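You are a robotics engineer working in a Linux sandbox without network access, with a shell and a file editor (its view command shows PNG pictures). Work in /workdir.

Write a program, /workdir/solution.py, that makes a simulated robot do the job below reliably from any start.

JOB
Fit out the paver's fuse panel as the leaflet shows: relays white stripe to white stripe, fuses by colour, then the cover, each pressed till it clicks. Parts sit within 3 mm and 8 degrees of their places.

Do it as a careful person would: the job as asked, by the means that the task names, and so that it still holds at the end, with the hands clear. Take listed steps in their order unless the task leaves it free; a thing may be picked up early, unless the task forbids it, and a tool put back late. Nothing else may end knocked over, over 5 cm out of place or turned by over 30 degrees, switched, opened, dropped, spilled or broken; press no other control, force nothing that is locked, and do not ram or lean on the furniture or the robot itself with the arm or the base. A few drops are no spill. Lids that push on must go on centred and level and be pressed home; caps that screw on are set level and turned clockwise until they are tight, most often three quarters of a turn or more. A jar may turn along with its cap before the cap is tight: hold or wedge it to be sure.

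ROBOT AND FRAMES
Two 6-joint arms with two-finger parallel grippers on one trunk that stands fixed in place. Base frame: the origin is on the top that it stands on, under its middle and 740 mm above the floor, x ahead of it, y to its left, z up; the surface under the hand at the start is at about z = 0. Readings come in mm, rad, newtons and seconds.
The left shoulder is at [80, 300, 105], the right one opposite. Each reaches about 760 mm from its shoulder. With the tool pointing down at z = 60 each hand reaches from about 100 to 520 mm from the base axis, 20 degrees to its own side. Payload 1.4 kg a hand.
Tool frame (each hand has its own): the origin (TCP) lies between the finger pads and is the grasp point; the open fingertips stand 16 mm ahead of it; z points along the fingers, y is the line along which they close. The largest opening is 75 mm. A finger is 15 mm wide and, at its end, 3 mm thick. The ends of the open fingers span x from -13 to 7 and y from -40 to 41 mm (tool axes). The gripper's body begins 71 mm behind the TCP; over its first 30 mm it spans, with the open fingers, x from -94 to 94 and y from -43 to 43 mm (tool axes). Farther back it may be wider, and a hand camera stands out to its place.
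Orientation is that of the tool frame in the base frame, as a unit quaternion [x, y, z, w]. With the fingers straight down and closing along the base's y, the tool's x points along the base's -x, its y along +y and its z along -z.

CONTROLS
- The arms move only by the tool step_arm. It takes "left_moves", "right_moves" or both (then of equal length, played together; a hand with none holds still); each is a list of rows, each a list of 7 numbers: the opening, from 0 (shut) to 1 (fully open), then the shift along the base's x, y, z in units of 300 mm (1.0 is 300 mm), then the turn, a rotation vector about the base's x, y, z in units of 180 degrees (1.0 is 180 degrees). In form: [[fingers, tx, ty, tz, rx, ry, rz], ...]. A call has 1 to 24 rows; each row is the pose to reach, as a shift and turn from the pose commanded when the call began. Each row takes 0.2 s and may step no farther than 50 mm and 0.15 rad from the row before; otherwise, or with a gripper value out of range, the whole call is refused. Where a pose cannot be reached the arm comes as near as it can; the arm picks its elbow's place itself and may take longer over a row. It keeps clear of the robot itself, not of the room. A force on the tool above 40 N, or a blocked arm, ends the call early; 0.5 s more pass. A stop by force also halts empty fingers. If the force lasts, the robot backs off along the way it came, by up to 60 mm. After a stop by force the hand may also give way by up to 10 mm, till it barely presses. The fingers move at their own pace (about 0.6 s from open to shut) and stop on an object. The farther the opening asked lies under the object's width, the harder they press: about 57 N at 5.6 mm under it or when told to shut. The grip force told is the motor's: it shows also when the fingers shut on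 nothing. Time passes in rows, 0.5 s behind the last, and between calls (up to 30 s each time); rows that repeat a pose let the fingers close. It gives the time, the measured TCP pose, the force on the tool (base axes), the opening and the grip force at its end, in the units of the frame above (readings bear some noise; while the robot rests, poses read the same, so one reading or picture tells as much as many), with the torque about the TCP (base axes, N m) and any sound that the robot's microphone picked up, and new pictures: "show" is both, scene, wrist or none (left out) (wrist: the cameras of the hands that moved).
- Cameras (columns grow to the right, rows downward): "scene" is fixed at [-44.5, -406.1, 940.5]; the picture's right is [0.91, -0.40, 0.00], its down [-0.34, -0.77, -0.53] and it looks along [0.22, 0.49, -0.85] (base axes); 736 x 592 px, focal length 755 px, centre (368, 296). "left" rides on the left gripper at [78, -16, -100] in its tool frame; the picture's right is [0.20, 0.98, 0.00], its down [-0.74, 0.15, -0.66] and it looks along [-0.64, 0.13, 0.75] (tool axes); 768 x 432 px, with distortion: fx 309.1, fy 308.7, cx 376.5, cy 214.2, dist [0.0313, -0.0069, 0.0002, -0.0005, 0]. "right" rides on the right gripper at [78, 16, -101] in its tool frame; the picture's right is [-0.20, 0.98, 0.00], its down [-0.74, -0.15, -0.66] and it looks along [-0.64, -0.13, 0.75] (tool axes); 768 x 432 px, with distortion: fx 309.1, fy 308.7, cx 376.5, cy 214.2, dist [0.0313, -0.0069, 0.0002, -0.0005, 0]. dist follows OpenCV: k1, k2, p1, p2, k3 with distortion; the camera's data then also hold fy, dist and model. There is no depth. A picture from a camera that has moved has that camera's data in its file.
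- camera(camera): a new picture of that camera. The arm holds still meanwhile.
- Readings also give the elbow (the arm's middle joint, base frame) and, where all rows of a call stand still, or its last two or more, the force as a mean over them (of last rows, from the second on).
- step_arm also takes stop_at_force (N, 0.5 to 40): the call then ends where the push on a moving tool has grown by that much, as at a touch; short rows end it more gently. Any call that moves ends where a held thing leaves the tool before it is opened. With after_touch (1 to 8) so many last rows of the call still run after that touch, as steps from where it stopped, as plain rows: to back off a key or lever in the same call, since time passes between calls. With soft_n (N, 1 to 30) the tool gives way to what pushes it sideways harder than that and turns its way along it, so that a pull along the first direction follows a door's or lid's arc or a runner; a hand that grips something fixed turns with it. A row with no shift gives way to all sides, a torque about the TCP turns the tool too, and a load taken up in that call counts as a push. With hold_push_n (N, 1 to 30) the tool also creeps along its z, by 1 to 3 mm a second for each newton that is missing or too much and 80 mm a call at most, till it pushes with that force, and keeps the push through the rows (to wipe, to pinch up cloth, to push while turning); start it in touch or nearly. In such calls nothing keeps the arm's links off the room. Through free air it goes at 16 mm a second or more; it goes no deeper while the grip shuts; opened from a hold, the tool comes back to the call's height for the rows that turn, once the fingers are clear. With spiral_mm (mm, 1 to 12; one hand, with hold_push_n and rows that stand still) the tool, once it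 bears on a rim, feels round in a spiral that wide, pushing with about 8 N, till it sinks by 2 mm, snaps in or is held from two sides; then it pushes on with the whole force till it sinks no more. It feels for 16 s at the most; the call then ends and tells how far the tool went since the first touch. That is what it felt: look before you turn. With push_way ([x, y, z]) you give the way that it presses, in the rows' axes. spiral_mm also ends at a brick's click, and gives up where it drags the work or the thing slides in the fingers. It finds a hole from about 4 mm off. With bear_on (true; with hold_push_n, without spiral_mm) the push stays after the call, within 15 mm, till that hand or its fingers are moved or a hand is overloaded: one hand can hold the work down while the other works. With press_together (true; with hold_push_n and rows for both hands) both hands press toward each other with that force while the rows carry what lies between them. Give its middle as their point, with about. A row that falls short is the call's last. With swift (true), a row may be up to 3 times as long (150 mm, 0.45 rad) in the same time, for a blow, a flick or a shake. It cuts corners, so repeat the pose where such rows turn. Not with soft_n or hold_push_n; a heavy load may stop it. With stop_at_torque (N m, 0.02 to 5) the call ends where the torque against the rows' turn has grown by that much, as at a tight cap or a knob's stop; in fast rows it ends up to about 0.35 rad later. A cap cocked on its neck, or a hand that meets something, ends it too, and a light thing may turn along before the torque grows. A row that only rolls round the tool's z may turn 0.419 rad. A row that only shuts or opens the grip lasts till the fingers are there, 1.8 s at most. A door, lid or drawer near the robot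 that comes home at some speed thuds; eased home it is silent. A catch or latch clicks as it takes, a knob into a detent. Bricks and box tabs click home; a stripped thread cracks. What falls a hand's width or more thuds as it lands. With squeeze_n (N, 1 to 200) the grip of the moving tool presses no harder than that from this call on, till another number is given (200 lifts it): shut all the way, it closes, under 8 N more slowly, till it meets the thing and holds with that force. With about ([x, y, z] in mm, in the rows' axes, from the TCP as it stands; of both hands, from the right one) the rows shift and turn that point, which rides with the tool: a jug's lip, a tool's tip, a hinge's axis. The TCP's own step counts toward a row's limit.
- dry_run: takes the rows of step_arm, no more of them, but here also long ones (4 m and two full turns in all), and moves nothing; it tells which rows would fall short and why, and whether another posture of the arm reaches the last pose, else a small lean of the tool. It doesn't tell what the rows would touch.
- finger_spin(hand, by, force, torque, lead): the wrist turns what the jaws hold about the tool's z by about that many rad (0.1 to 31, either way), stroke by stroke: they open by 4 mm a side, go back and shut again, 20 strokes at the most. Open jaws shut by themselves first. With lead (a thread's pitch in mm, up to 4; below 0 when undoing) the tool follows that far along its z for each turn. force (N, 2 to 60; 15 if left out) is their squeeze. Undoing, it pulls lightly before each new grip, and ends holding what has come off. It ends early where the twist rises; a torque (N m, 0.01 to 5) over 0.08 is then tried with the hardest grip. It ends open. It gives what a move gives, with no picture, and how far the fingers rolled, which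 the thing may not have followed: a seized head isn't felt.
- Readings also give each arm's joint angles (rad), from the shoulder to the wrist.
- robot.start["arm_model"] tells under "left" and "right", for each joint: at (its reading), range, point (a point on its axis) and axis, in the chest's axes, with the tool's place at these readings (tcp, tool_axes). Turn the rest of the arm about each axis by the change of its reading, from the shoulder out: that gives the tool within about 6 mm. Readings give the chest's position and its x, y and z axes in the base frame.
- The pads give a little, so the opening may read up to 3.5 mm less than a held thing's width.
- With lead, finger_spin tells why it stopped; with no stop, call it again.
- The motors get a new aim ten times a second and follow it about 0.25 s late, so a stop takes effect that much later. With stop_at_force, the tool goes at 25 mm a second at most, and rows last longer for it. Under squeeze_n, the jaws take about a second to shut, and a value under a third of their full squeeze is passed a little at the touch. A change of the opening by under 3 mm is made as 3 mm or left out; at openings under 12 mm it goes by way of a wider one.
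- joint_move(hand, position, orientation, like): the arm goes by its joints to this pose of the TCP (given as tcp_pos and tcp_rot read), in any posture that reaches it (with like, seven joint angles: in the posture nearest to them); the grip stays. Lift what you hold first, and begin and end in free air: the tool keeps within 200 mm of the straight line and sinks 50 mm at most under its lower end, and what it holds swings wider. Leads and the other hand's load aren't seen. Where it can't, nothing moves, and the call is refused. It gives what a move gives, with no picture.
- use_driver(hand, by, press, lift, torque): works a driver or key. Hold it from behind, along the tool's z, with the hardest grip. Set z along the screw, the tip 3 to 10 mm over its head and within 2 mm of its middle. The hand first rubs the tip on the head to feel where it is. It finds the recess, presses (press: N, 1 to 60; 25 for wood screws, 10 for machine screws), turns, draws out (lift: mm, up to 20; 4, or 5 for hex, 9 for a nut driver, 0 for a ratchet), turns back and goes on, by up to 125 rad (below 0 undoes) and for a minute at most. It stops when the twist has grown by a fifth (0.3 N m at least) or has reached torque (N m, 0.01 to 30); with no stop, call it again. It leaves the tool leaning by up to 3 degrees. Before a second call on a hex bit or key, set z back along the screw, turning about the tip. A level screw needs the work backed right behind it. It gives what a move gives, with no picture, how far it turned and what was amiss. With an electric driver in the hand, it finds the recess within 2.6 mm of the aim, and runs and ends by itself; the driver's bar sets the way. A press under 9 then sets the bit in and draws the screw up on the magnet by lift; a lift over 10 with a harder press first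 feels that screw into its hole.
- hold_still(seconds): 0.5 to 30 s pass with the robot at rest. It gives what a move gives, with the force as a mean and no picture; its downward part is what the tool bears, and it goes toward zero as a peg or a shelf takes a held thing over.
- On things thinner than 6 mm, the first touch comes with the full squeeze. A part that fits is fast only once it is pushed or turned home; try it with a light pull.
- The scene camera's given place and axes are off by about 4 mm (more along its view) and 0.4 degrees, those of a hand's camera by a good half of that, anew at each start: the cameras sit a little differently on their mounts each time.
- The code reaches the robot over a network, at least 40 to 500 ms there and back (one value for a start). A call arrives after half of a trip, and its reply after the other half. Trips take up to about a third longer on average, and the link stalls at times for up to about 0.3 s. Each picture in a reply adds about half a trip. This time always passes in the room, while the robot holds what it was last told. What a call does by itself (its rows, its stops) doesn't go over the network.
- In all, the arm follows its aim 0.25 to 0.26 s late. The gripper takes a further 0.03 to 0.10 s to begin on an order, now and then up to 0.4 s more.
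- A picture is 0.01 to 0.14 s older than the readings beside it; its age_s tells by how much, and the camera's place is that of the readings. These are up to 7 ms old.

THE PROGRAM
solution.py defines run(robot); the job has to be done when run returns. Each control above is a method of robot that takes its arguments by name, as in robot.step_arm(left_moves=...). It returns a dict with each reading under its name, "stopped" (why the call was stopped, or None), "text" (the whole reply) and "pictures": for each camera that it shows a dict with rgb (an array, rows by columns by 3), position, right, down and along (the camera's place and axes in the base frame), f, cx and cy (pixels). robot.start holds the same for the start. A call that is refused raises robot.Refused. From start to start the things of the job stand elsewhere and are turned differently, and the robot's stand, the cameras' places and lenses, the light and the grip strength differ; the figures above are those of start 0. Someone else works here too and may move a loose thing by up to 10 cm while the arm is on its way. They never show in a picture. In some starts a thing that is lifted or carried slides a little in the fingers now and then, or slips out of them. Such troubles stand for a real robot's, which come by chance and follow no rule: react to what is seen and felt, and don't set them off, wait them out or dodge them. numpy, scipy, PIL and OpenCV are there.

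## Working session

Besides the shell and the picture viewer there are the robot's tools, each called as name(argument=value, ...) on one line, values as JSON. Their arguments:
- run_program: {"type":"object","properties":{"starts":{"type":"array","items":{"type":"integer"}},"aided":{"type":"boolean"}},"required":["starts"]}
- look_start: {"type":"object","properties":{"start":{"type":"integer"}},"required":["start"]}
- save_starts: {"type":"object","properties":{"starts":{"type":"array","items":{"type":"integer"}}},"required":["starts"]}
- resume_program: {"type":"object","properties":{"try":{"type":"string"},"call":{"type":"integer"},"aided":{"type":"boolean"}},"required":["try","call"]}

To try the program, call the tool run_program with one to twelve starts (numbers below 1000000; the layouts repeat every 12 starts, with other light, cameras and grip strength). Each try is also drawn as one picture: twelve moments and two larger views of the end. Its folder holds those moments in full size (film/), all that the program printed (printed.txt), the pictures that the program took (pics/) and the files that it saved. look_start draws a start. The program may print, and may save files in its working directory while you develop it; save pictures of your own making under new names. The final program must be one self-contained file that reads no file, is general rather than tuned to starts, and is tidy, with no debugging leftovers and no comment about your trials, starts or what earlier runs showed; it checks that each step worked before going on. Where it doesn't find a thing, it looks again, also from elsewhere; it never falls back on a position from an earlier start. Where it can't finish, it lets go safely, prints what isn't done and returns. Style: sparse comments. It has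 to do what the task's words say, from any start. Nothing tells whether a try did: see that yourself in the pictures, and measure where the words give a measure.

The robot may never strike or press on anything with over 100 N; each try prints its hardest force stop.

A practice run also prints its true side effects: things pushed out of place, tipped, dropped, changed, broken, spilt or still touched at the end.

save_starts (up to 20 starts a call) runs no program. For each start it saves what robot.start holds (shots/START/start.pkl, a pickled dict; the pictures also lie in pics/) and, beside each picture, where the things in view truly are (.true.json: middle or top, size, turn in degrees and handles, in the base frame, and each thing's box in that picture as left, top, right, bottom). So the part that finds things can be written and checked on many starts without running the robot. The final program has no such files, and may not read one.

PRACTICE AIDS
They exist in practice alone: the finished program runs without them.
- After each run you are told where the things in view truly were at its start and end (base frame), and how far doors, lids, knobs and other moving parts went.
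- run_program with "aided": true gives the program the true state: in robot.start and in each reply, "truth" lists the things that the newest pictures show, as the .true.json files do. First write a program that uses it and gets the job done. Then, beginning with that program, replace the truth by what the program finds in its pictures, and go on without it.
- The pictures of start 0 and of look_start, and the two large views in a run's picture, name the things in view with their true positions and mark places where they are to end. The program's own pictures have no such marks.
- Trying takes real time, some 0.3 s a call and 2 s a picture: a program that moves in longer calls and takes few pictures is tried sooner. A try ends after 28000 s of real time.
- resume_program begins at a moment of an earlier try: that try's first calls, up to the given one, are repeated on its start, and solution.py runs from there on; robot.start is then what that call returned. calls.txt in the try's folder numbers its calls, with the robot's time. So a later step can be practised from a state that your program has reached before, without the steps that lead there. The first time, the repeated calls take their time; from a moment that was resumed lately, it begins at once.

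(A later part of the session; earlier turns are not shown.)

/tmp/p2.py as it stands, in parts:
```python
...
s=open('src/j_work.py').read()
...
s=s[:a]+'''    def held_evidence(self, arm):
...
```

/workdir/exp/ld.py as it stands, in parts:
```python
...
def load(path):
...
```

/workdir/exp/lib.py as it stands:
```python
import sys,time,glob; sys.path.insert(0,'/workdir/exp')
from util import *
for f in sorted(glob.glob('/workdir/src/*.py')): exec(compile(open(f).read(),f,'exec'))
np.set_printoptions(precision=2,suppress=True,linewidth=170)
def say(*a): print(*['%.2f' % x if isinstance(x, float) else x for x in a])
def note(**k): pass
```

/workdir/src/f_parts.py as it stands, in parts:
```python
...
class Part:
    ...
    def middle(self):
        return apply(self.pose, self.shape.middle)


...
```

```bash
cd /workdir; cat src/i_plan.py; cat exp/rs.py exp/fs.py; ls /tmp/st | tail -50; ls /tmp/sol037.py
```

```text
# ---------------------------------------------------------------- planning
# A part goes to its place through grips; between two grips it is set down where the next one is easy.

PAD = np.array([-1., 0., 10.])
FINGERTIPS = np.array([-1.5, 0., 16.])
PINCH = np.array([-2., 0., 11.7])
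BULK = np.array([(-94., 0., -71., 0.), (0., 0., -63., 0.), (78., 0., -100., 22.)])
HOVER = 45.
STAGE_COST = 1.5
DRAG, DRAG_COST = 55., 2.2
GRIP_POINTS = {FUSE: [(0, 0, -3), (0, 0, -11), (0, 0, -18)], RELAY: [(0, 0, -9), (0, 0, -14)],
               COVER: [(0, 0, -14), (0, 45, -14), (0, -45, -14)]}
LEAN_LIMIT = {FUSE: 36., RELAY: 22., COVER: 10.}
USUAL_STAGES = {FUSE: 1, RELAY: 2, COVER: 1}
PIVOT_LEAN = 14.
PIVOT_GAP = 6.

Grip = collections.namedtuple('Grip', 'cost tool held span')
Step = collections.namedtuple('Step', 'cost kind arm tool goal', defaults=(None,) * 4)
NO_WAY = Step(np.inf)


def span(shape, held):
    """The width of a held part between the fingers."""
    return (shape.hi - shape.foot)[np.abs(held[1, :3]).argmax()]


def lean(held):
    """How far a held part's pins point from along the fingers towards the camera."""
    return heading(-held[[2, 0], 2])


def grip_on(shape, pose, axis, way, pitch, point, skew=0., roll=0.):
    """The grip that closes along one of a part's axes on one of its points; its tool pose is in the part's frame."""
    closing = way * pose[:3, axis]
    T = frame(rz(heading(closing) - 90 + skew) @ rx(roll * (90 - angle(closing, UP)))) @ tool((0, 0, 0), 0, pitch)
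    T = shift(*apply(pose, point)) @ T @ shift(*-PAD)
    T[2, 3] += max(0., .8 - apply(T, corners((-9, -24, 16), (6, 24, 16)))[:, 2].min())
    held = inv(T) @ pose
    R = rotation(np.cross(way * held[:3, axis], (0, 1, 0))) @ held[:3, :3]
    cost = (abs(pitch) / (40 if shape is FUSE else 150) + angle(way * pose[:3, axis], T[:3, 1]) / 15
            + (0, shape is FUSE, 2)[axis] + min(norm(np.subtract(point, GRIP_POINTS[shape][0])) / 40, .4))
    held = frame(R, apply(held, point) * (1, 0, 1) - R @ point)
    if (Room([box(held, shape.foot, shape.hi)]).distances(BULK[:, :3]) - BULK[:, 3]).min() < 6:
        cost = np.inf
    return Grip(cost, inv(pose) @ T, held, span(shape, held))


def shallowness(shape, pose, T, width):
    """The cost of catching a flat fuse by its upper rim only, or aslant, which makes it roll over in the fingers."""
    if shape is not FUSE or abs(pose[2, 1]) < .35:
        return 0.
    tips = apply(inv(pose) @ T, grid((-8, 5), (-width / 2, width / 2), 16))
    aslant = ramp(abs(pose[2, 1]), .992, .975) * (abs(T[:3, 1] @ pose[:3, 0]) > .7)
    return 2.5 * ramp((-np.sign(pose[2, 1]) * tips[..., 1]).max(0).min(), 2.5, -1.5) + 1.7 * aslant


def closing_axes(shape, pose):
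    return [axis for axis in range(3) if abs(pose[2, axis]) < .6 and (shape.hi - shape.foot)[axis] < 65]


def plain_grips(shape, pose):
    for axis, way, pitch in itertools.product(closing_axes(shape, pose), (1, -1), (0, 15, -15, 30, -30, 45, -40)):
        for point in GRIP_POINTS[shape] if axis < 2 else [(0, 0, shape.bottom / 2)]:
            yield grip_on(shape, pose, axis, way, pitch, point)


def odd_grips(shape, pose, rng):
    """A random choice of grips, for a part in a tight spot."""
    for axis, way, _ in itertools.product(closing_axes(shape, pose), (1, -1), range(150)):
        point = shape.middle + np.maximum(shape.half - 3.7, 0) * rng.uniform(-1, 1, 3) * (.6, .6, 1)
        point[axis] = (shape.hi + shape.foot)[axis] / 2
        yield grip_on(shape, pose, axis, way, rng.uniform(-42, 45), point, rng.normal(0, 7), rng.uniform())


def pivot_point(held):
    """Where a fuse turns between the pads, and how far that is from its tips."""
    depth = apply(inv(held), (.5, 0, 12.5))[2]
    return apply(held, (0, 0, depth)), depth - FUSE.bottom


def pivot_path(held, y):
    """Tool poses that stand a fuse up by its tips against the far side of the block."""
    point, length = pivot_point(held)
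    pitch, path = np.clip(lean(held) - 42, 0, 55), []
    for s in np.linspace(0, 1, 19):
        tips, tilt = np.array([29.7 - 2 * s, y, 23 + 4.5 * s]), (lean(held) - pitch) * ramp(s, .6, 0)
        path.append(tool(tips + length * ry(tilt) @ UP, 0, pitch * ramp(s, 1, .25)) @ shift(*-point))
    return path


def pivoted(held):
    """The fuse creeps outward as it swings, so that its head all but stays in place."""
    point = (held[:3, 3] + PINCH) / 2
    return shift(*point) @ frame(ry(PIVOT_LEAN - lean(held))) @ shift(*-point) @ held


class Plan:
    """Finds the next step of the easiest way to bring one part to its place."""

    def __init__(self, bench, part):
        self.arms, self.part, self.shape = bench.arms, part, part.shape
        self.rooms = {arm: Room(bench.boxes(part) + arm_boxes(other, other.home, 65.)[:1])
                      for arm, other in zip(self.arms, self.arms[::-1])}
        self.rng = np.random.default_rng(len(part.failures))
        spots = grid(np.arange(-290, 71, 30), np.arange(-440, 441, 30), 6).reshape(-1, 3)
        self.clutter = Room(bench.boxes(part)[1:])
        self.spots = spots[self.clutter.distances(spots).min(0) > 42]
        self.memory = {}

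    def strain(self, arm, T, width, hover=HOVER):
        """How awkward a pose of the tool is; infinite where it cannot be taken."""
        q = arm.solve(T)
        above = None if q is None else arm.solve(raised(T, hover))
        if above is None:
            return np.inf
        gaps = self.rooms[arm].gaps(arm, q, width)
        own = min(gaps[-1], arm.leeway(above, width))
        bulk = (apply(T, BULK[:, :3])[:, 2] - BULK[:, 3]).min()
        if min(gaps.min(), own - 3, bulk - 4) < .3:
            return np.inf
        ends = min(np.minimum(a - arm.limits[:, 0], arm.limits[:, 1] - a).min() for a in (q, above))
        failures = sum(norm(gap(T, F) * (1, 1, 1, 60, 60, 60)) < 14 for who, F in self.part.failures if who is arm)
        return (1.2 * ramp(gaps[1:-1].min(), 9, 0) ** 2 + 2.5 * ramp(own, 24, 3) ** 2 + ramp(bulk, 14, 4)
                + .6 * ramp(ends, 12, 3) + .8 * ramp(q[2], 60, 28) + abs(q[4] - 90) / 250 + 1.2 * failures)

    def reach(self, arm, pose, grip):
        """The cost of taking a grip, with the tool's pose and the opening for it."""
        best, leaning = (np.inf, None, None), self.shape is FUSE and .35 < abs(pose[2, 1]) < .85
        away, rises = (np.sign(pose[2, 1]) * pose[:3, 1], (0., 3., 5., 7.)) if leaning else (UP, (0., 1.5, 3.2))
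        if grip.cost < np.inf and arm.solve(pose @ grip.tool) is not None:
            for rise, spare in itertools.product(rises, (17., 10., 5.)):
                T, width = shift(*rise * away) @ pose @ grip.tool, min(grip.span + spare, 75.)
                toll = rise / 6 + (17 - spare) / 25 + shallowness(self.shape, pose, T, grip.span)
                if toll < best[0]:
                    best = min(best, (toll + self.strain(arm, T, width), T, width), key=first)
        return best

    def insertion(self, arm, held):
        best = NO_WAY
        for seat in self.part.seats:
            T = seat @ inv(held)
            slant = angle(T[:3, 2], -UP) / LEAN_LIMIT[self.shape]
            if slant < 1 and norm(apply(inv(held), PAD)[:2]) < 20:
                cost = self.strain(arm, T, span(self.shape, held) + 7) + .8 * ramp(slant, .6, 1)
                best = min(best, Step(cost, 'insert', arm, T, seat), key=first)
        return best

    def pivot(self, arm, held):
        best = NO_WAY
        if self.shape is FUSE and abs(held[1, 0]) > .9 and 30 < lean(held) < 125 and pivot_point(held)[1] > 25:
            for y in range(-100, 101, 25):
                path = pivot_path(held, y)
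                start = shift(PIVOT_GAP) @ path[0]
                cost = max(self.strain(arm, start, 29), *(self.strain(arm, T, 29, 0) for T in path[6::6]))
                cost += abs(y - self.part.seats[0][1, 3]) / 2000 + ramp(lean(held), 95, 125)
                best = min(best, Step(cost, 'pivot', arm, start, y), key=first)
            best = best._replace(cost=best.cost + .3 + self.insertion(arm, pivoted(held)).cost)
        return best

    def regrips(self, rest, stages):
        """The grips that lead on from a resting part, the most promising first."""
        key = (rest.round(2).tobytes(), stages)
        if key not in self.memory:
            grips = [grip for grip in plain_grips(self.shape, resting(self.shape, rest, 0, 0)) if grip.cost < 1]
            options = [(grip.cost + self.from_hand(arm, grip.held, stages).cost, arm, grip)
                       for grip in grips for arm in self.arms]
            self.memory[key] = sorted((o for o in options if o[0] < np.inf), key=first)[:8]
        return self.memory[key]

    def staging(self, arm, held, stages, choice):
        rests = [R for R in RESTS[self.shape] if angle((R @ held[:3, :3].T)[:, 2], -UP) < 56
                 and abs((R @ held[:3, :3].T)[2, 1]) < .2 and self.regrips(R, stages - 1)]
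        best, found = NO_WAY, 0
        for _ in range(200 * choice if rests and len(self.spots) else 0):
            rest, spot = rests[self.rng.integers(len(rests))], self.spots[self.rng.integers(len(self.spots))]
            pose = resting(self.shape, rz(self.rng.uniform(0, 360)) @ rest, *spot[:2])
            T = raised(pose @ inv(held), 2)
            cost = STAGE_COST + norm(spot) / 900 + self.strain(arm, T, min(span(self.shape, held) + 16, 75))
            if cost == np.inf or self.clutter.distances(apply(pose, self.shape.hull)).min() < 14:
                continue
            onward = np.inf
            for later, taker, grip in self.regrips(rest, stages - 1):
                if later < onward:
                    onward = min(onward, later + self.strain(taker, pose @ grip.tool, min(grip.span + 20, 75)))
            found += onward < np.inf
            best = min(best, Step(cost + onward, 'set_down', arm, T, pose), key=first)
            if found == choice:
                break
        return best

    def from_hand(self, arm, held, stages, choice=4):
        key = (arm.name, (held.round(2) + 0.).tobytes(), stages, choice)
        if key not in self.memory:
            if stages == 0:
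                steps = [self.insertion(arm, held), self.pivot(arm, held)]
            else:
                steps = [self.from_hand(arm, held, stages - 1, choice)]
                if steps[0].cost > STAGE_COST * stages + .5:
                    steps.append(self.staging(arm, held, stages, choice))
            self.memory[key] = min(steps, key=first)
        return self.memory[key]

    def anywhere(self, arm):
        """Puts a held part on the table, whatever may be done with it next."""
        best, shape, held = NO_WAY, self.shape, self.part.held
        ends = np.vstack([apply(held, shape.hull), corners((-9, -30, 16), (6, 30, 16))])
        for _ in range(300 if len(self.spots) else 0):
            T = tool(self.spots[self.rng.integers(len(self.spots))], *self.rng.uniform((0, -40), (360, 45)))
            T = raised(T, 1.5 - apply(T, ends)[:, 2].min())
            pose = T @ held
            if self.clutter.distances(apply(pose, shape.hull)).min() > 14:
                tumble = apart(shape, pose, nearest_rest(shape, pose))
                cost = self.strain(arm, T, min(arm.width + 16, 75)) + tumble / 10 + norm(T[:2, 3]) / 900
                best = min(best, Step(cost, 'set_down', arm, T, pose), key=first)
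        return best

    def takings(self, pose, grips):
        options = []
        for grip, arm in itertools.product(grips, self.arms):
            cost, T, width = self.reach(arm, pose, grip)
            if cost < np.inf:
                held = shift(*(inv(T) @ pose @ grip.tool)[:3, 3] * (1, 0, 1)) @ grip.held
                options.append((grip.cost + cost, arm, grip._replace(tool=inv(pose) @ T, held=held), width))
        return sorted(options, key=first)

    def outlets(self, pose):
        """The ways along which a part can slide over the table, with the cost of gripping it there."""
        hull, middle, found = apply(pose, self.shape.hull), apply(pose, self.shape.middle), []
        for way in (rz(yaw) @ (DRAG, 0, 0) for yaw in range(0, 360, 15)):
            room = [self.clutter.distances(hull + share * way).min() for share in np.linspace(0, 1, 8)]
            if min(room) > min(room[0] - 1, 5) and norm(middle + way) < max(norm(middle) + 10, 250):
                moved = shift(*way) @ pose
                found += [(option[0], way) for option in self.takings(moved, plain_grips(self.shape, moved))[:1]]
        return sorted(found, key=first)

    def drag_by(self, arm, pose, outlets, limit):
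        """One round of random search for a touch on top of a part, and for the outlet to draw it to."""
        shape, best, kept = self.shape, Step(limit), None
        top = apply(pose, shape.hull)[:, 2].max()
        for k in range(1400):
            draw = self.rng.uniform(-1, 1, 6) if k < 1200 or kept is None else self.rng.normal(kept, .08)
            x, y, _ = apply(pose, shape.middle + .4 * shape.half * np.clip(draw[:3], -1, 1))
            lowest = FINGERTIPS + (6.5 * np.sign(draw[4]), 0, 0)
            T = tool((x, y, top), *draw[3:] * (180, 45, 35)) @ shift(*-lowest)
            cost = self.strain(arm, T, 0) + (angle(T[:3, 2], -UP) / 36) ** 2
            for later, way in itertools.takewhile(lambda outlet: cost + outlet[0] < best.cost, outlets):
                if all(self.strain(arm, shift(*share * way) @ T, 0) < cost + 1.5 for share in (1, .6, .3)):
                    best, kept = Step(cost + later, 'drag', arm, T, (inv(pose) @ T, way)), draw
        return best

    def dragging(self, pose, limit):
        """Shut fingertips on top of a part that is hard to grip where it lies, to draw it into the open."""
        heights, best = apply(pose, self.shape.hull)[:, 2], NO_WAY
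        lies = self.shape is not COVER and heights.min() < 3 and heights.max() < (24 if self.shape is FUSE else 32)
        outlets = self.outlets(pose) if lies else []
        for arm in self.arms * 6 if outlets and outlets[0][0] < limit else ():
            step = self.drag_by(arm, pose, outlets, limit)
            best = min(best, step if step.kind else NO_WAY, key=first)
            if best.cost < outlets[0][0] + .3:
                break
        return best

    def shoving(self, pose):
        """Shut fingertips beside a part that is of no use as it lies, to push it over or into the open."""
        hull, middle, best = apply(pose, self.shape.hull), apply(pose, self.shape.middle), NO_WAY
        height = max(apply(pose, corners(self.shape.lo, self.shape.hi))[:, 2].max() - 3, 8)
        for arm in self.arms * 600:
            course, yaw, pitch = self.rng.uniform((0, 0, -25), (360, 360, 25))
            way = rz(course)[:, 0]
            back = ((middle - hull) @ way).max() + 22
            T = tool((*(middle - back * way)[:2], height), yaw, pitch) @ shift(*-FINGERTIPS)
            cost = (3 * ramp(self.clutter.distances(hull + 28 * way).min(), 15, -5) + abs(pitch) / 50
                    + 6 * (1 - abs(way @ pose[:3, 1])) * (self.shape is FUSE))
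            way = way * (back + 12)
            if cost < best.cost:
                cost += max(self.strain(arm, shift(*share * way) @ raised(T, -5), 0) for share in (0, .3, .6, 1))
                best = min(best, Step(cost, 'drag', arm, T, (inv(pose) @ T, way)), key=first)
        return best

    def from_table(self, pose):
        options = self.takings(pose, plain_grips(self.shape, pose))
        if not options or options[0][0] > 2:
            options = sorted(options + self.takings(pose, odd_grips(self.shape, pose, self.rng))[:12], key=first)
        easiest = options[0][0] if options else np.inf
        in_vain = sum(norm(point - self.part.middle()) < 12 for point in self.part.dragged_from)
        toll = DRAG_COST * (1 + in_vain)
        if easiest > toll:
            step = self.shoving(pose) if in_vain % 2 else NO_WAY
            step = step if step.kind else self.dragging(pose, easiest - toll)
            if step.kind:
                return step
        best = NO_WAY
        for stages in range(4):
            if stages <= USUAL_STAGES[self.shape] or best is NO_WAY:
                for cost, arm, grip, width in options[:60]:
                    if cost + STAGE_COST * stages + .5 * (stages > 0) < best.cost:
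                        cost += self.from_hand(arm, grip.held, stages).cost
                        best = min(best, Step(cost, 'take', arm, pose @ grip.tool, (grip, width)), key=first)
        if best is NO_WAY and options:
            # No grip leads on from here, but any of them will bring it into the open.
            cost, arm, grip, width = options[0]
            return Step(cost, 'take', arm, pose @ grip.tool, (grip, width))
        return best

    def next_step(self, arm):
        """The next step for the part, which `arm` holds if it is given."""
        if arm is None:
            pose, low = self.part.pose, self.part.middle()[2] < 17
            step = NO_WAY if self.shape is FUSE and low and abs(pose[2, 1]) < .5 else self.from_table(pose)
            planted = pose[2, 2] > .9 and not low
            return step if step.kind or planted or self.shape is COVER else self.shoving(pose)
        for stages in (USUAL_STAGES[self.shape], 3):
            step = self.from_hand(arm, self.part.held, stages, 25)
            if step.kind:
                return step
        return self.anywhere(arm)
# python exp/rs.py solution run:start:call out.pkl : replays a log offline; saves the fitter's state just after that call's processing
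import sys,pickle,numpy as np,glob
G={}; exec(open(sys.argv[1]).read(),G)
n,st,calls=sys.argv[2].split(':'); calls=[int(c) for c in calls.split(',')]
log=pickle.load(open(glob.glob('runs/%03d_start%s/log.pkl'%(int(n),st))[0],'rb'))[:max(calls)+1]
class Done(BaseException): pass
class Fake:
    class Refused(Exception): pass
    def __getattr__(s,n):
        def f(**k): raise Done
        return f
def dump(tag):
    b=G['FITTER']
    arms=[{k:v for k,v in a.__dict__.items() if k not in('robot','part')} for a in b.arms]
    views=[{k:(v if k!='arm' else v.name) for k,v in w.__dict__.items()} for w in b.views]
    parts=[{k:v for k,v in p.__dict__.items() if k in('pose','held','near','fitted','dragged_from')} for p in b.parts]
    fails=[[(a.name,T) for a,T in p.failures] for p in b.parts]
    pickle.dump(dict(stand=b.stand,fixtures=b.fixtures,unseen=b.unseen,parts=parts,fails=fails,arms=arms,views=views,start=b.robot.start,
        hold=[None if a.part is None else b.parts.index(a.part) for a in b.arms],truth=G['REC'].log[-1].get('truth')),open('%s_%s.pkl'%(sys.argv[3],tag),'wb'))
    print('dumped',tag)
_next=G['Plan'].next_step; _find=G['Finder'].find
def next_step(self,arm):
    k=len(G['REC'].log)-1
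    if k in calls: dump('p%d'%k)
    return _next(self,arm)
def find(self,parts):
    k=len(G['REC'].log)-1
    if k in calls: dump('f%d'%k)
    return _find(self,parts)
G['Plan'].next_step=next_step; G['Finder'].find=find
G['REC']=G['Recorder'](Fake(),log)
try: G['_run'](G['REC'])
except Done: pass
# python exp/fs.py state.pkl:partindex ... : finds a part in a saved state and plans its next step
exec(open('/workdir/exp/ld.py').read())
loud=say
for spec in sys.argv[1:]:
    if spec=='-q': say=lambda *a:None; continue
    f,k=spec.split(':'); b=load('/tmp/st/%s.pkl'%f); part=b.parts[int(k)]
    print('####',spec,part.name,'near',part.near,len(b.views)); t=time.time()
    b.find([part])
    if part.pose is None: print('not found'); continue
    print('found',part.middle(),part.pose[:3,2],'%.0f s'%(time.time()-t)); t=time.time()
    step=Plan(b,part).next_step(None)
    print(step.kind,step.arm and step.arm.name,step.cost,step.kind and (step.tool[:3,3],angle(step.tool[:3,2],-UP)),'%.0f s'%(time.time()-t))
s120_f1055.pkl
s120_f697.pkl
s120_f705.pkl
s120_f720.pkl
s120_f735.pkl
s120_f749.pkl
s120_f998.pkl
s120_p1047.pkl
s120_p1055.pkl
s120_p697.pkl
s120_p705.pkl
s120_p720.pkl
s120_p735.pkl
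s120_p749.pkl
s120_p998.pkl
s125_f352.pkl
s125_f368.pkl
s125_p352.pkl
s125_p368.pkl
s128_f1125.pkl
s128_f763.pkl
s128_f771.pkl
s128_f779.pkl
s128_p1125.pkl
s128_p763.pkl
s128_p771.pkl
s128_p779.pkl
/tmp/sol037.py
```

```bash
cd /workdir; for s in 120 128; do echo == $s; grep -n -E "nowhere|fit brown|try brown|DROP|drop|truth" runs/037_$s/say.txt | cut -c1-200 | head -50; done
```

```text
== 120
== 128grep: runs/037_120/say.txt: No such file or directory
grep: runs/037_128/say.txt: No such file or directory
```

```bash
cd /workdir; export OMP_NUM_THREADS=1 OPENBLAS_NUM_THREADS=1; ls -d runs/037*; cat exp/ld.py; cat > /tmp/t.py <<'E'
exec(open('/workdir/exp/ld.py').read())
for f in sys.argv[1:]:
    b=load('/tmp/st/%s.pkl'%f)
    print(f)
    for p in b.parts: print('  ',p.name,p.fitted,None if p.pose is None else p.middle().round(),p.near)
    tr=pickle.load(open('/tmp/st/%s.pkl'%f,'rb'))['truth']
    print(b.stand.round(2))
    for t in tr or []: print('   ',str(t)[:200])
E
python /tmp/t.py s128_f763 s120_f697; (time python exp/fs.py s128_f771:1 s120_f705:1) 2>&1 | cut -c1-200
```

```text
runs/037_start120
runs/037_start121
runs/037_start122
runs/037_start123
runs/037_start125
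runs/037_start127
runs/037_start128
runs/037_start129
runs/037_start130
runs/037_start131
exec(open('/workdir/exp/lib.py').read())
def load(path):
    d=pickle.load(open(path,'rb'))
    class R: start=d['start']
    b=Fitter(R())
    b.parts=([Part(RELAY,*p) for p in zip(SOCKET_COLOURS,SOCKET_Y)]+[Part(FUSE,*p) for p in zip(SLOT_COLOURS,SLOT_Y)]+[Part(COVER,'dark')])
    b.stand,b.fixtures,b.unseen=d['stand'],d['fixtures'],d['unseen']
    for a,s,h in zip(b.arms,d['arms'],d['hold']):
        a.__dict__.update(s); a.part=None if h is None else b.parts[h]
    name={a.name:a for a in b.arms}
    for p,s,f in zip(b.parts,d['parts'],d['fails']):
        p.__dict__.update(s); p.failures=[(name[n],T) for n,T in f]
    for s in d['views']:
        v=View.__new__(View); v.__dict__.update(s); v.arm=name[s['arm']]; b.views.append(v)
    b.truth=d['truth']
    return b
s128_f763
   grey relay True [ 0. 99. 40.] None
   brown relay True [ 0. 59. 40.] None
   grey relay True [ 0. 19. 40.] None
   orange fuse True [  0. -15.  47.] None
   yellow fuse False None [ -1.1  -61.18  36.  ]
   green fuse False [ -66. -164.    4.] None
   blue fuse False [  -7. -231.    4.] None
   green fuse False [-74. -96.   7.] None
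   red fuse False [-201. -227.    4.] None
   cover False [-90. 306.  18.] None
[[   1.     -0.      0.   -330.3 ]
 [   0.      1.      0.    -50.17]
 [   0.      0.      1.      0.  ]
 [   0.      0.      0.      1.  ]]
    {'name': 'orange fuse', 'centre': [330.0, 35.0, 41.0], 'size': [9.0, 29.0, 34.0], 'yaw': -90.0, 'tilt': 0, 'foot_top_z': [23.0, 58.0]}
    {'name': 'yellow fuse', 'centre': [344.0, -18.0, 53.0], 'size': [9.0, 29.0, 34.0], 'yaw': 38.0, 'tilt': 180, 'foot_top_z': [36.0, 70.0]}
    {'name': 'green fuse', 'centre': [261.0, -51.0, 9.0], 'size': [9.0, 29.0, 34.0], 'yaw': 136.0, 'tilt': 105, 'foot_top_z': [0.0, 17.0]}
    {'name': 'blue fuse', 'centre': [317.0, -184.0, 4.0], 'size': [9.0, 29.0, 34.0], 'yaw': -155.0, 'tilt': 89, 'foot_top_z': [-1.0, 9.0]}
    {'name': 'green fuse', 'centre': [258.0, -115.0, 4.0], 'size': [9.0, 29.0, 34.0], 'yaw': -172.0, 'tilt': 89, 'foot_top_z': [-1.0, 9.0]}
    {'name': 'red fuse', 'centre': [133.0, -171.0, 4.0], 'size': [9.0, 29.0, 34.0], 'yaw': 46.0, 'tilt': 89, 'foot_top_z': [-1.0, 9.0]}
    {'name': 'grey relay', 'centre': [330.0, 69.0, 35.0], 'size': [28.0, 28.0, 38.0], 'yaw': -90.0, 'tilt': 2, 'foot_top_z': [16.0, 55.0]}
    {'name': 'brown relay', 'centre': [330.0, 109.0, 35.0], 'size': [28.0, 28.0, 38.0], 'yaw': -90.0, 'tilt': 2, 'foot_top_z': [16.0, 55.0]}
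    {'name': 'grey relay', 'centre': [330.0, 149.0, 35.0], 'size': [28.0, 28.0, 38.0], 'yaw': -90.0, 'tilt': 0, 'foot_top_z': [16.0, 54.0]}
    {'name': 'fuse panel cover', 'centre': [241.0, 354.0, 18.0], 'size': [253.0, 59.0, 36.0], 'yaw': 143.0, 'tilt': 0, 'foot_top_z': [0.0, 36.0]}
    {'name': 'fuse panel leaflet', 'centre': [543.0, 17.0, 133.0], 'size': [420.0, 193.0, 265.0], 'yaw': -93.0, 'tilt': 0, 'foot_top_z': [0.0, 265.0]}
s120_f697
   grey relay True [ 0. 99. 40.] None
   brown relay True [ 0. 59. 40.] None
   grey relay True [ 0. 19. 40.] None
   orange fuse True [  0. -15.  47.] None
   yellow fuse True [  0. -34.  47.] None
   green fuse True [  0. -53.  47.] None
   blue fuse False None [ -3.51 -97.62  36.  ]
   green fuse False [-158.  -72.    3.] None
   red fuse False [-203. -342.    4.] None
   cover False [-91. 286.  18.] None
[[   1.      0.      0.   -330.37]
 [  -0.      1.      0.   -150.27]
 [   0.      0.      1.     -0.  ]
 [   0.      0.      0.      1.  ]]
#### s128_f771:1 brown relay near None 2
  try brown relay [ 232. -380.   40.] 0.07
  fit brown relay [ 240.23 -391.54   47.78] [-0.63  0.57  0.52] 1 0.40 0.22
  try brown relay [ 256. -400.   26.] 0.06
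  fit brown relay [ 249.82 -410.1    16.11] [-0.23  0.97  0.09] 1 0.31 0.22
  try brown relay [ 224. -452.   40.] 0.06
  fit brown relay [ 231.43 -452.94   23.36] [ 0.01  1.   -0.02] 1 0.33 0.19
  try brown relay [ 228. -412.   40.] 0.06
  fit brown relay [ 236.32 -405.19   23.12] [-0.91  0.09  0.4 ] 1 0.30 0.22
  try brown relay [ 248. -484.   26.] 0.05
  fit brown relay [ 248.64 -473.98   13.42] [-0.9   0.17  0.4 ] 1 0.30 0.17
  try brown relay [-24.  48.  54.] 0.05
  fit brown relay [-1.74 57.72 42.49] [-0.02 -0.04  1.  ] 1 0.90 0.87
  try brown relay [ 256. -424.   26.] 0.05
  fit brown relay [ 262.17 -430.16   12.39] [-0.97  0.14  0.2 ] 1 0.23 0.25
  try brown relay [ 20. -16.  40.] 0.05
  fit brown relay [12.12 -8.59 26.3 ] [ 0.97 -0.2   0.1 ] 2 0.23 0.30
  try brown relay [ 248. -460.   26.] 0.04
  fit brown relay [ 254.1  -450.53   23.06] [-0.96  0.2  -0.19] 1 0.20 0.31
  try brown relay [ 264. -508.   14.] 0.04
  fit brown relay [ 264.19 -501.87   13.9 ] [-0.55  0.84  0.  ] 1 0.19 0.21
not found
#### s120_f705:1 brown relay near None 2
  try brown relay [-8. 40. 54.] 0.05
  fit brown relay [-5.08 47.12 49.77] [ 0.06 -0.99 -0.13] 2 0.35 0.65
  try brown relay [ -20. -160.   40.] 0.05
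  fit brown relay [ -28.86 -165.38   23.25] [0.2  0.24 0.95] 2 0.26 0.14
  try brown relay [12. 76. 40.] 0.05
  fit brown relay [-1.37 77.2  49.92] [-0.07 -1.    0.07] 1 0.37 0.49
  try brown relay [-4. -4. 54.] 0.04
  fit brown relay [-1.74 -8.58 53.38] [-0.01  0.99  0.12] 2 0.28 0.48
not found

real	0m14.859s
user	0m12.810s
sys	0m0.593s
```

```bash
cd /workdir; for s in 120 128; do echo == $s; grep -n -E "nowhere|fit brown|DROP|drop" runs/037_start$s/say.txt | cut -c1-200 | head -40; done; head -c 600 runs/037_start120/say.txt; cat exp/o10.py
```

```text
== 120
40:[92]   fit brown relay [-112.25    3.59   13.9 ] [-0.19 -0.98  0.  ] 4 0.68 0.91
93:[182] DROP brown relay panel [-40.  56.  83.] [0.14 0.99 0.01]
94:brown relay: dropped on purpose
98:[190]   fit brown relay [  -9.73 -224.22   13.95] [0.76 0.65 0.02] 1 0.19 0.27
100:[190]   fit brown relay [ -26.68 -212.81   25.7 ] [ 0.06 -0.18 -0.98] 1 0.14 0.16
102:[190]   fit brown relay [  -5.81 -234.05   21.29] [ 0.93  0.23 -0.27] 1 0.21 0.29
104:[190]   fit brown relay [  3.44 156.39  22.13] [0.01 0.02 1.  ] 2 0.21 0.08
106:[190]   fit brown relay [-191.54 -302.61   25.82] [0.68 0.72 0.12] 1 0.18 0.27
108:[190]   fit brown relay [-171.37 -266.1    24.  ] [0. 0. 1.] 1 0.24 0.16
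111:[192]   fit brown relay [  -9.73 -224.22   13.95] [0.76 0.65 0.02] 1 0.19 0.27
113:[192]   fit brown relay [ -26.68 -212.81   25.7 ] [ 0.06 -0.18 -0.98] 1 0.14 0.16
115:[192]   fit brown relay [  -5.81 -234.05   21.29] [ 0.93  0.23 -0.27] 1 0.21 0.29
117:[192]   fit brown relay [-191.54 -302.61   25.82] [0.68 0.72 0.12] 1 0.18 0.27
119:[192]   fit brown relay [ -5.43 146.66  24.17] [-0.07  0.32  0.94] 3 0.18 0.10
121:[192]   fit brown relay [-171.37 -266.1    24.  ] [0. 0. 1.] 1 0.24 0.16
129:[254]   fit brown relay [-226.99  -68.96   12.03] [-0.99  0.11 -0.02] 2 0.68 0.89
131:[254]   fit brown relay [-226.58  -69.72   13.9 ] [-0.99  0.12  0.  ] 3 0.56 0.89
133:[254]   fit brown relay [-227.   -69.7   13.9] [-0.99  0.1   0.  ] 3 0.62 0.92
135:[254]   fit brown relay [-226.91  -69.68   13.9 ] [-0.99  0.1   0.  ] 4 0.55 0.91
137:[254]   fit brown relay [ 268.13 -435.24   21.93] [-0.84  0.48  0.25] 1 0.18 0.34
139:[254]   fit brown relay [ 234.48 -449.09   51.53] [-0.7  -0.67  0.24] 1 0.37 0.38
141:[254]   fit brown relay [ 238.72 -463.45   48.8 ] [-0.72 -0.67  0.2 ] 1 0.38 0.32
143:[254]   fit brown relay [   2.93 -252.28   11.1 ] [0.12 0.28 0.95] 4 0.25 0.27
145:[254]   fit brown relay [ 259.47 -464.41   10.85] [-0.75  0.56  0.35] 1 0.23 0.27
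147:[254]   fit brown relay [ 228.55 -485.02   52.01] [-0.82  0.15  0.55] 2 0.34 0.40
149:[254]   fit brown relay [ 247.59 -499.74   15.49] [-0.87 -0.33  0.37] 2 0.18 0.22
151:[254]   fit brown relay [   3.24 -255.78   -5.76] [ 0.08 -0.13 -0.99] 4 0.24 0.33
153:[254]   fit brown relay [  4.8  137.5   27.61] [0.11 0.18 0.98] 4 0.10 0.12
154:brown relay: it is nowhere to be seen
158:[260]   fit brown relay [  -4.63 -217.68   14.24] [ 0.18  0.07 -0.98] 1 0.18 0.26
160:[260]   fit brown relay [ -10.37 -196.38   25.46] [ 0.23  0.09 -0.97] 1 0.20 0.26
162:[260]   fit brown relay [ -10.09 -178.35   49.49] [ 0.95 -0.22 -0.2 ] 1 0.21 0.24
164:[260]   fit brown relay [-96.75 212.49  49.51] [0.05 0.1  0.99] 1 0.30 0.55
166:[260]   fit brown relay [  10.54 -240.45   14.33] [ 0.95  0.32 -0.01] 1 0.22 0.22
168:[260]   fit brown relay [ 13.03 139.79  25.8 ] [0.06 0.07 1.  ] 2 0.21 0.04
170:[260]   fit brown relay [-88.34 244.26  25.99] [ 0.52 -0.76  0.39] 1 0.27 0.43
172:[260]   fit brown relay [-101.93  200.11   48.09] [-0.54 -0.78  0.31] 1 0.29 0.54
175:[262]   fit brown relay [-222.1   -67.82   18.22] [-1.    0.09  0.03] 1 0.56 0.69
177:[262]   fit brown relay [  -4.63 -217.68   14.24] [ 0.18  0.07 -0.98] 1 0.18 0.26
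179:[262]   fit brown relay [-196.36  -56.88   48.7 ] [-1.   -0.02  0.1 ] 1 0.36 0.78
== 128
40:[90]   fit brown relay [-114.6    58.77   13.9 ] [0.03 1.   0.  ] 4 0.60 0.93
73:[132] DROP brown relay panel [-1. 58. 86.] [-0.02  1.    0.  ]
74:brown relay: dropped on purpose
78:[139]   fit brown relay [-86.63 123.84  13.9 ] [0.93 0.37 0.  ] 2 0.61 0.97
80:[139]   fit brown relay [-167.63 -125.1    11.81] [-0.05 -0.1   0.99] 1 0.37 0.53
82:[139]   fit brown relay [-157.56 -114.22   21.72] [-0.08 -0.15  0.99] 1 0.35 0.51
84:[139]   fit brown relay [-86.63 123.84  13.9 ] [0.93 0.37 0.  ] 2 0.60 0.97
86:[139]   fit brown relay [-180.43 -142.6    14.28] [0.44 0.89 0.09] 1 0.28 0.70
88:[139]   fit brown relay [ -17.12 -182.76   22.87] [ 0.95  0.3  -0.05] 1 0.41 0.28
90:[139]   fit brown relay [-86.61 123.84  13.9 ] [0.93 0.37 0.  ] 2 0.61 0.97
92:[139]   fit brown relay [ 21.71 143.86  23.56] [ 0.93  0.08 -0.36] 1 0.29 0.00
94:[139]   fit brown relay [-186.2  -151.2     8.74] [0.3  0.94 0.15] 1 0.30 0.61
96:[139]   fit brown relay [ -15.7  -167.27   54.72] [ 0.92  0.35 -0.19] 1 0.32 0.24
99:[139]   fit brown relay [ 240.87 -425.87   55.41] [-0.4   0.92 -0.06] 1 0.25 0.23
101:[139]   fit brown relay [ -24.99 -140.24   49.26] [ 0.93  0.33 -0.16] 1 0.36 0.13
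103:[139]   fit brown relay [ -14.26 -199.72   12.84] [ 0.94  0.34 -0.06] 1 0.41 0.24
106:[147]   fit brown relay [-86.63 123.84  13.9 ] [0.93 0.37 0.  ] 2 0.61 0.97
108:[147]   fit brown relay [-167.63 -125.1    11.81] [-0.05 -0.1   0.99] 1 0.37 0.53
110:[147]   fit brown relay [-157.56 -114.22   21.72] [-0.08 -0.15  0.99] 1 0.35 0.51
112:[147]   fit brown relay [-86.63 123.84  13.9 ] [0.93 0.37 0.  ] 2 0.60 0.97
114:[147]   fit brown relay [-180.43 -142.6    14.28] [0.44 0.89 0.09] 1 0.28 0.70
116:[147]   fit brown relay [  7.18 140.6   23.87] [-0.12 -0.97  0.21] 2 0.21 0.09
118:[147]   fit brown relay [-86.61 123.84  13.9 ] [0.93 0.37 0.  ] 2 0.61 0.97
120:[147]   fit brown relay [-186.2  -151.2     8.74] [0.3  0.94 0.15] 1 0.30 0.61
123:[147]   fit brown relay [ 240.87 -425.87   55.41] [-0.4   0.92 -0.06] 1 0.25 0.23
125:[147]   fit brown relay [107.34 110.    52.26] [-0.07 -0.99  0.11] 1 0.31 0.38
127:[147]   fit brown relay [137.15 141.15  24.25] [-0.25 -0.97 -0.07] 1 0.27 0.56
136:[195]   fit brown relay [-86.7 123.9  13.9] [0.93 0.37 0.  ] 4 0.57 0.95
138:[195]   fit brown relay [-86.8  123.93  13.9 ] [0.93 0.37 0.  ] 4 0.54 0.92
140:[195]   fit brown relay [-86.84 123.74  13.9 ] [0.93 0.37 0.  ] 4 0.54 0.89
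142:[195]   fit brown relay [-188.09 -148.76   -0.3 ] [ 0.   -0.43  0.9 ] 4 0.23 0.41
144:[195]   fit brown relay [-86.77 123.91  13.9 ] [0.93 0.37 0.  ] 4 0.54 0.92
146:[195]   fit brown relay [ 273.96 -429.14   30.83] [0.06 0.05 1.  ] 2 0.28 0.05
148:[195]   fit brown relay [-184.1  -147.83    6.83] [ 0.   -0.19  0.98] 4 0.26 0.47
150:[195]   fit brown relay [  6.68 148.17  28.57] [-0.07 -0.2   0.98] 4 0.16 0.06
152:[195]   fit brown relay [ 259.23 -463.12   23.19] [-1.   -0.03 -0.07] 2 0.17 0.18
154:[195]   fit brown relay [-183.43 -175.24   27.25] [-0.23 -0.97  0.01] 2 0.25 0.22
155:brown relay: it is nowhere to be seen
158:[203]   fit brown relay [-86.8 123.9  13.9] [0.94 0.35 0.  ] 2 0.59 0.92
160:[203]   fit brown relay [-183.67 -119.94   18.72] [ 0.53 -0.77  0.36] 1 0.31 0.30
[10] sight right reach 8.00 [ 3.22 -0.07 -2.81 -1.77 -0.4   0.95]
[12] sight right reach 15.79 [-2.23 -3.99 -2.87 -0.35  0.2   0.08]
[14] sight right reach 7.14 [-1.69  1.66 -1.79 -0.98  0.03  0.07]
[24] sight right reach 7.66 [-1.77 -3.68 -0.67 -0.19 -0.24 -0.16]
[26] sight right reach 2.28 [ 0.01  0.14  0.17 -0.09 -0.13  0.03]
[34] sight right reach 2.48 [-0.15  0.48 -0.12  0.11  0.03  0.09]
[36] sight right reach 2.11 [ 0.04 -0.21  0.03 -0.03  0.   -0.07]
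[38] sight right reach 1.38 [-0.39  0.42 -0.04 -0.07 -0.1   0.01]
[40] sight right reach 1.26 [ 0.08  0.25 -0.21  0.12 -0.02  0.15]
[44] TIME_LIMIT = 1700.
_go = Bench.go


def go(self, arm, q, margin, **options):
    part = arm.part
    if not hasattr(self, 'to_drop') and self.parts:
        rng = self.drop_rng = np.random.default_rng(int(self.robot.start['pictures']['scene']['rgb'].sum()))
        self.to_drop = {p: 'panel' for p in self.parts[:-1]}
    mode = self.to_drop.get(part) if part else None
    onto = mode and over_panel(arm.pose(q)[:3, 3]) and not over_panel(arm.pose()[:3, 3])
    if mode == 'any' or onto:
        path = route(arm, q, self.room(arm), margin)
        if path:
            del self.to_drop[part]
            far = self.drop_rng.uniform(0, 90)
            k = next(k for k, p in enumerate(path) if norm((arm.pose(p) - arm.pose(q))[:2, 3]) <= far)
            if mode == 'any':
                k = self.drop_rng.integers(len(path))
            arm.send(arm.lead(path[:k + 1]), wary=True, hold=0)
            say('DROP', part.name, mode, apply(arm.pose() @ part.held, part.shape.middle).round(), (arm.pose() @ part.held)[:3, 1])
            with contextlib.suppress(Trouble):
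                arm.grip(min(arm.width + 16, 75))
            arm.send([], 2, 'both')
            raise Trouble('dropped on purpose')
    return _go(self, arm, q, margin, **options)


Bench.go = go


def some_parts(self):
    self.locate_panel()
    self.survey()
    self.find_fixtures()
    self.find(self.parts)
    say('found', [(part.name[:3], part.pose is not None and audit(part, part.pose)) for part in self.parts])
    for k in (1, 2, 3, 5, 4, 7, 6, 8):
        for _ in range(2):
            self.work_on(self.parts[k])


Fitter.do_job = some_parts
```

```bash
cd /workdir; export OMP_NUM_THREADS=1 OPENBLAS_NUM_THREADS=1; (python exp/rs.py /tmp/sol037.py 37:128:139 /tmp/st/s128 > /tmp/a.log 2>&1 &  python exp/rs.py /tmp/sol037.py 37:120:190,192,254 /tmp/st/s120 > /tmp/b.log 2>&1; wait); tail -2 /tmp/a.log /tmp/b.log; python /tmp/t.py s128_f139 s120_f254
```

```text
s128_f139
   grey relay False [-184.  154.   14.] None
   brown relay False None [-0.69 60.11 36.  ]
   grey relay False [-97. 147.  14.] None
   orange fuse False [-187. -147.    4.] None
   yellow fuse False [-174.   11.    4.] None
   green fuse False [ -66. -164.    4.] None
   blue fuse False [  -7. -232.    4.] None
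   green fuse False [-73. -96.   7.] None
   red fuse False [-201. -227.    4.] None
   cover False [-90. 306.  18.] None
[[   1.     -0.      0.   -330.29]
 [   0.      1.      0.    -50.46]
 [   0.      0.      1.     -0.  ]
 [   0.      0.      0.      1.  ]]
    {'name': 'orange fuse', 'centre': [145.0, -91.0, 4.0], 'size': [9.0, 29.0, 34.0], 'yaw': 70.0, 'tilt': 89, 'foot_top_z': [-1.0, 9.0]}
    {'name': 'yellow fuse', 'centre': [149.0, 60.0, 4.0], 'size': [9.0, 29.0, 34.0], 'yaw': -170.0, 'tilt': 89, 'foot_top_z': [-1.0, 9.0]}
    {'name': 'green fuse', 'centre': [261.0, -51.0, 9.0], 'size': [9.0, 29.0, 34.0], 'yaw': 136.0, 'tilt': 105, 'foot_top_z': [0.0, 17.0]}
    {'name': 'blue fuse', 'centre': [317.0, -184.0, 4.0], 'size': [9.0, 29.0, 34.0], 'yaw': -155.0, 'tilt': 89, 'foot_top_z': [-1.0, 9.0]}
    {'name': 'green fuse', 'centre': [258.0, -115.0, 4.0], 'size': [9.0, 29.0, 34.0], 'yaw': -172.0, 'tilt': 89, 'foot_top_z': [-1.0, 9.0]}
    {'name': 'red fuse', 'centre': [133.0, -171.0, 4.0], 'size': [9.0, 29.0, 34.0], 'yaw': 46.0, 'tilt': 89, 'foot_top_z': [-1.0, 9.0]}
    {'name': 'grey relay', 'centre': [221.0, 206.0, 14.0], 'size': [28.0, 28.0, 38.0], 'yaw': -124.0, 'tilt': 90, 'foot_top_z': [0.0, 28.0]}
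    {'name': 'brown relay', 'centre': [239.0, 172.0, 14.0], 'size': [28.0, 28.0, 38.0], 'yaw': -68.0, 'tilt': 90, 'foot_top_z': [0.0, 28.0]}
    {'name': 'grey relay', 'centre': [150.0, 207.0, 14.0], 'size': [28.0, 28.0, 38.0], 'yaw': 37.0, 'tilt': 90, 'foot_top_z': [0.0, 28.0]}
    {'name': 'fuse panel cover', 'centre': [241.0, 354.0, 18.0], 'size': [253.0, 59.0, 36.0], 'yaw': 143.0, 'tilt': 0, 'foot_top_z': [0.0, 36.0]}
    {'name': 'fuse panel leaflet', 'centre': [541.0, 17.0, 133.0], 'size': [420.0, 193.0, 265.0], 'yaw': -93.0, 'tilt': 0, 'foot_top_z': [0.0, 265.0]}
s120_f254
   grey relay False [-103.  177.   14.] None
   brown relay False None [-39.57  58.33  36.  ]
   grey relay False [-196.   19.   14.] None
   orange fuse False [   2. -257.    4.] None
   yellow fuse False [-241.  -58.    4.] None
   green fuse False [-255. -138.    4.] None
   blue fuse False [-132. -288.   27.] None
   green fuse False [-157.  -72.    4.] None
   red fuse False [-203. -342.    4.] None
   cover False [-91. 286.  18.] None
[[   1.      0.      0.   -330.61]
 [  -0.      1.      0.   -149.84]
 [   0.      0.      1.      0.  ]
 [   0.      0.      0.      1.  ]]
    {'name': 'orange fuse', 'centre': [333.0, -101.0, 4.0], 'size': [9.0, 29.0, 34.0], 'yaw': 75.0, 'tilt': 89, 'foot_top_z': [-1.0, 9.0]}
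    {'name': 'yellow fuse', 'centre': [65.0, 97.0, 4.0], 'size': [9.0, 29.0, 34.0], 'yaw': 101.0, 'tilt': 89, 'foot_top_z': [-1.0, 9.0]}
    {'name': 'green fuse', 'centre': [171.0, 84.0, 4.0], 'size': [9.0, 29.0, 34.0], 'yaw': 107.0, 'tilt': 89, 'foot_top_z': [-1.0, 9.0]}
    {'name': 'blue fuse', 'centre': [198.0, -138.0, 22.0], 'size': [9.0, 29.0, 34.0], 'yaw': 61.0, 'tilt': 0, 'foot_top_z': [5.0, 39.0]}
    {'name': 'green fuse', 'centre': [81.0, 10.0, 4.0], 'size': [9.0, 29.0, 34.0], 'yaw': -13.0, 'tilt': 89, 'foot_top_z': [-1.0, 9.0]}
    {'name': 'red fuse', 'centre': [124.0, -186.0, 4.0], 'size': [9.0, 29.0, 34.0], 'yaw': 117.0, 'tilt': 89, 'foot_top_z': [-1.0, 9.0]}
    {'name': 'grey relay', 'centre': [232.0, 326.0, 14.0], 'size': [28.0, 28.0, 38.0], 'yaw': -12.0, 'tilt': 90, 'foot_top_z': [0.0, 28.0]}
    {'name': 'brown relay', 'centre': [108.0, 80.0, 14.0], 'size': [28.0, 28.0, 38.0], 'yaw': -96.0, 'tilt': 90, 'foot_top_z': [0.0, 28.0]}
    {'name': 'grey relay', 'centre': [135.0, 174.0, 14.0], 'size': [28.0, 28.0, 38.0], 'yaw': 84.0, 'tilt': 90, 'foot_top_z': [0.0, 28.0]}
    {'name': 'fuse panel cover', 'centre': [240.0, 436.0, 18.0], 'size': [253.0, 59.0, 36.0], 'yaw': 8.0, 'tilt': 0, 'foot_top_z': [0.0, 36.0]}tail: option used in invalid context -- 2
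```

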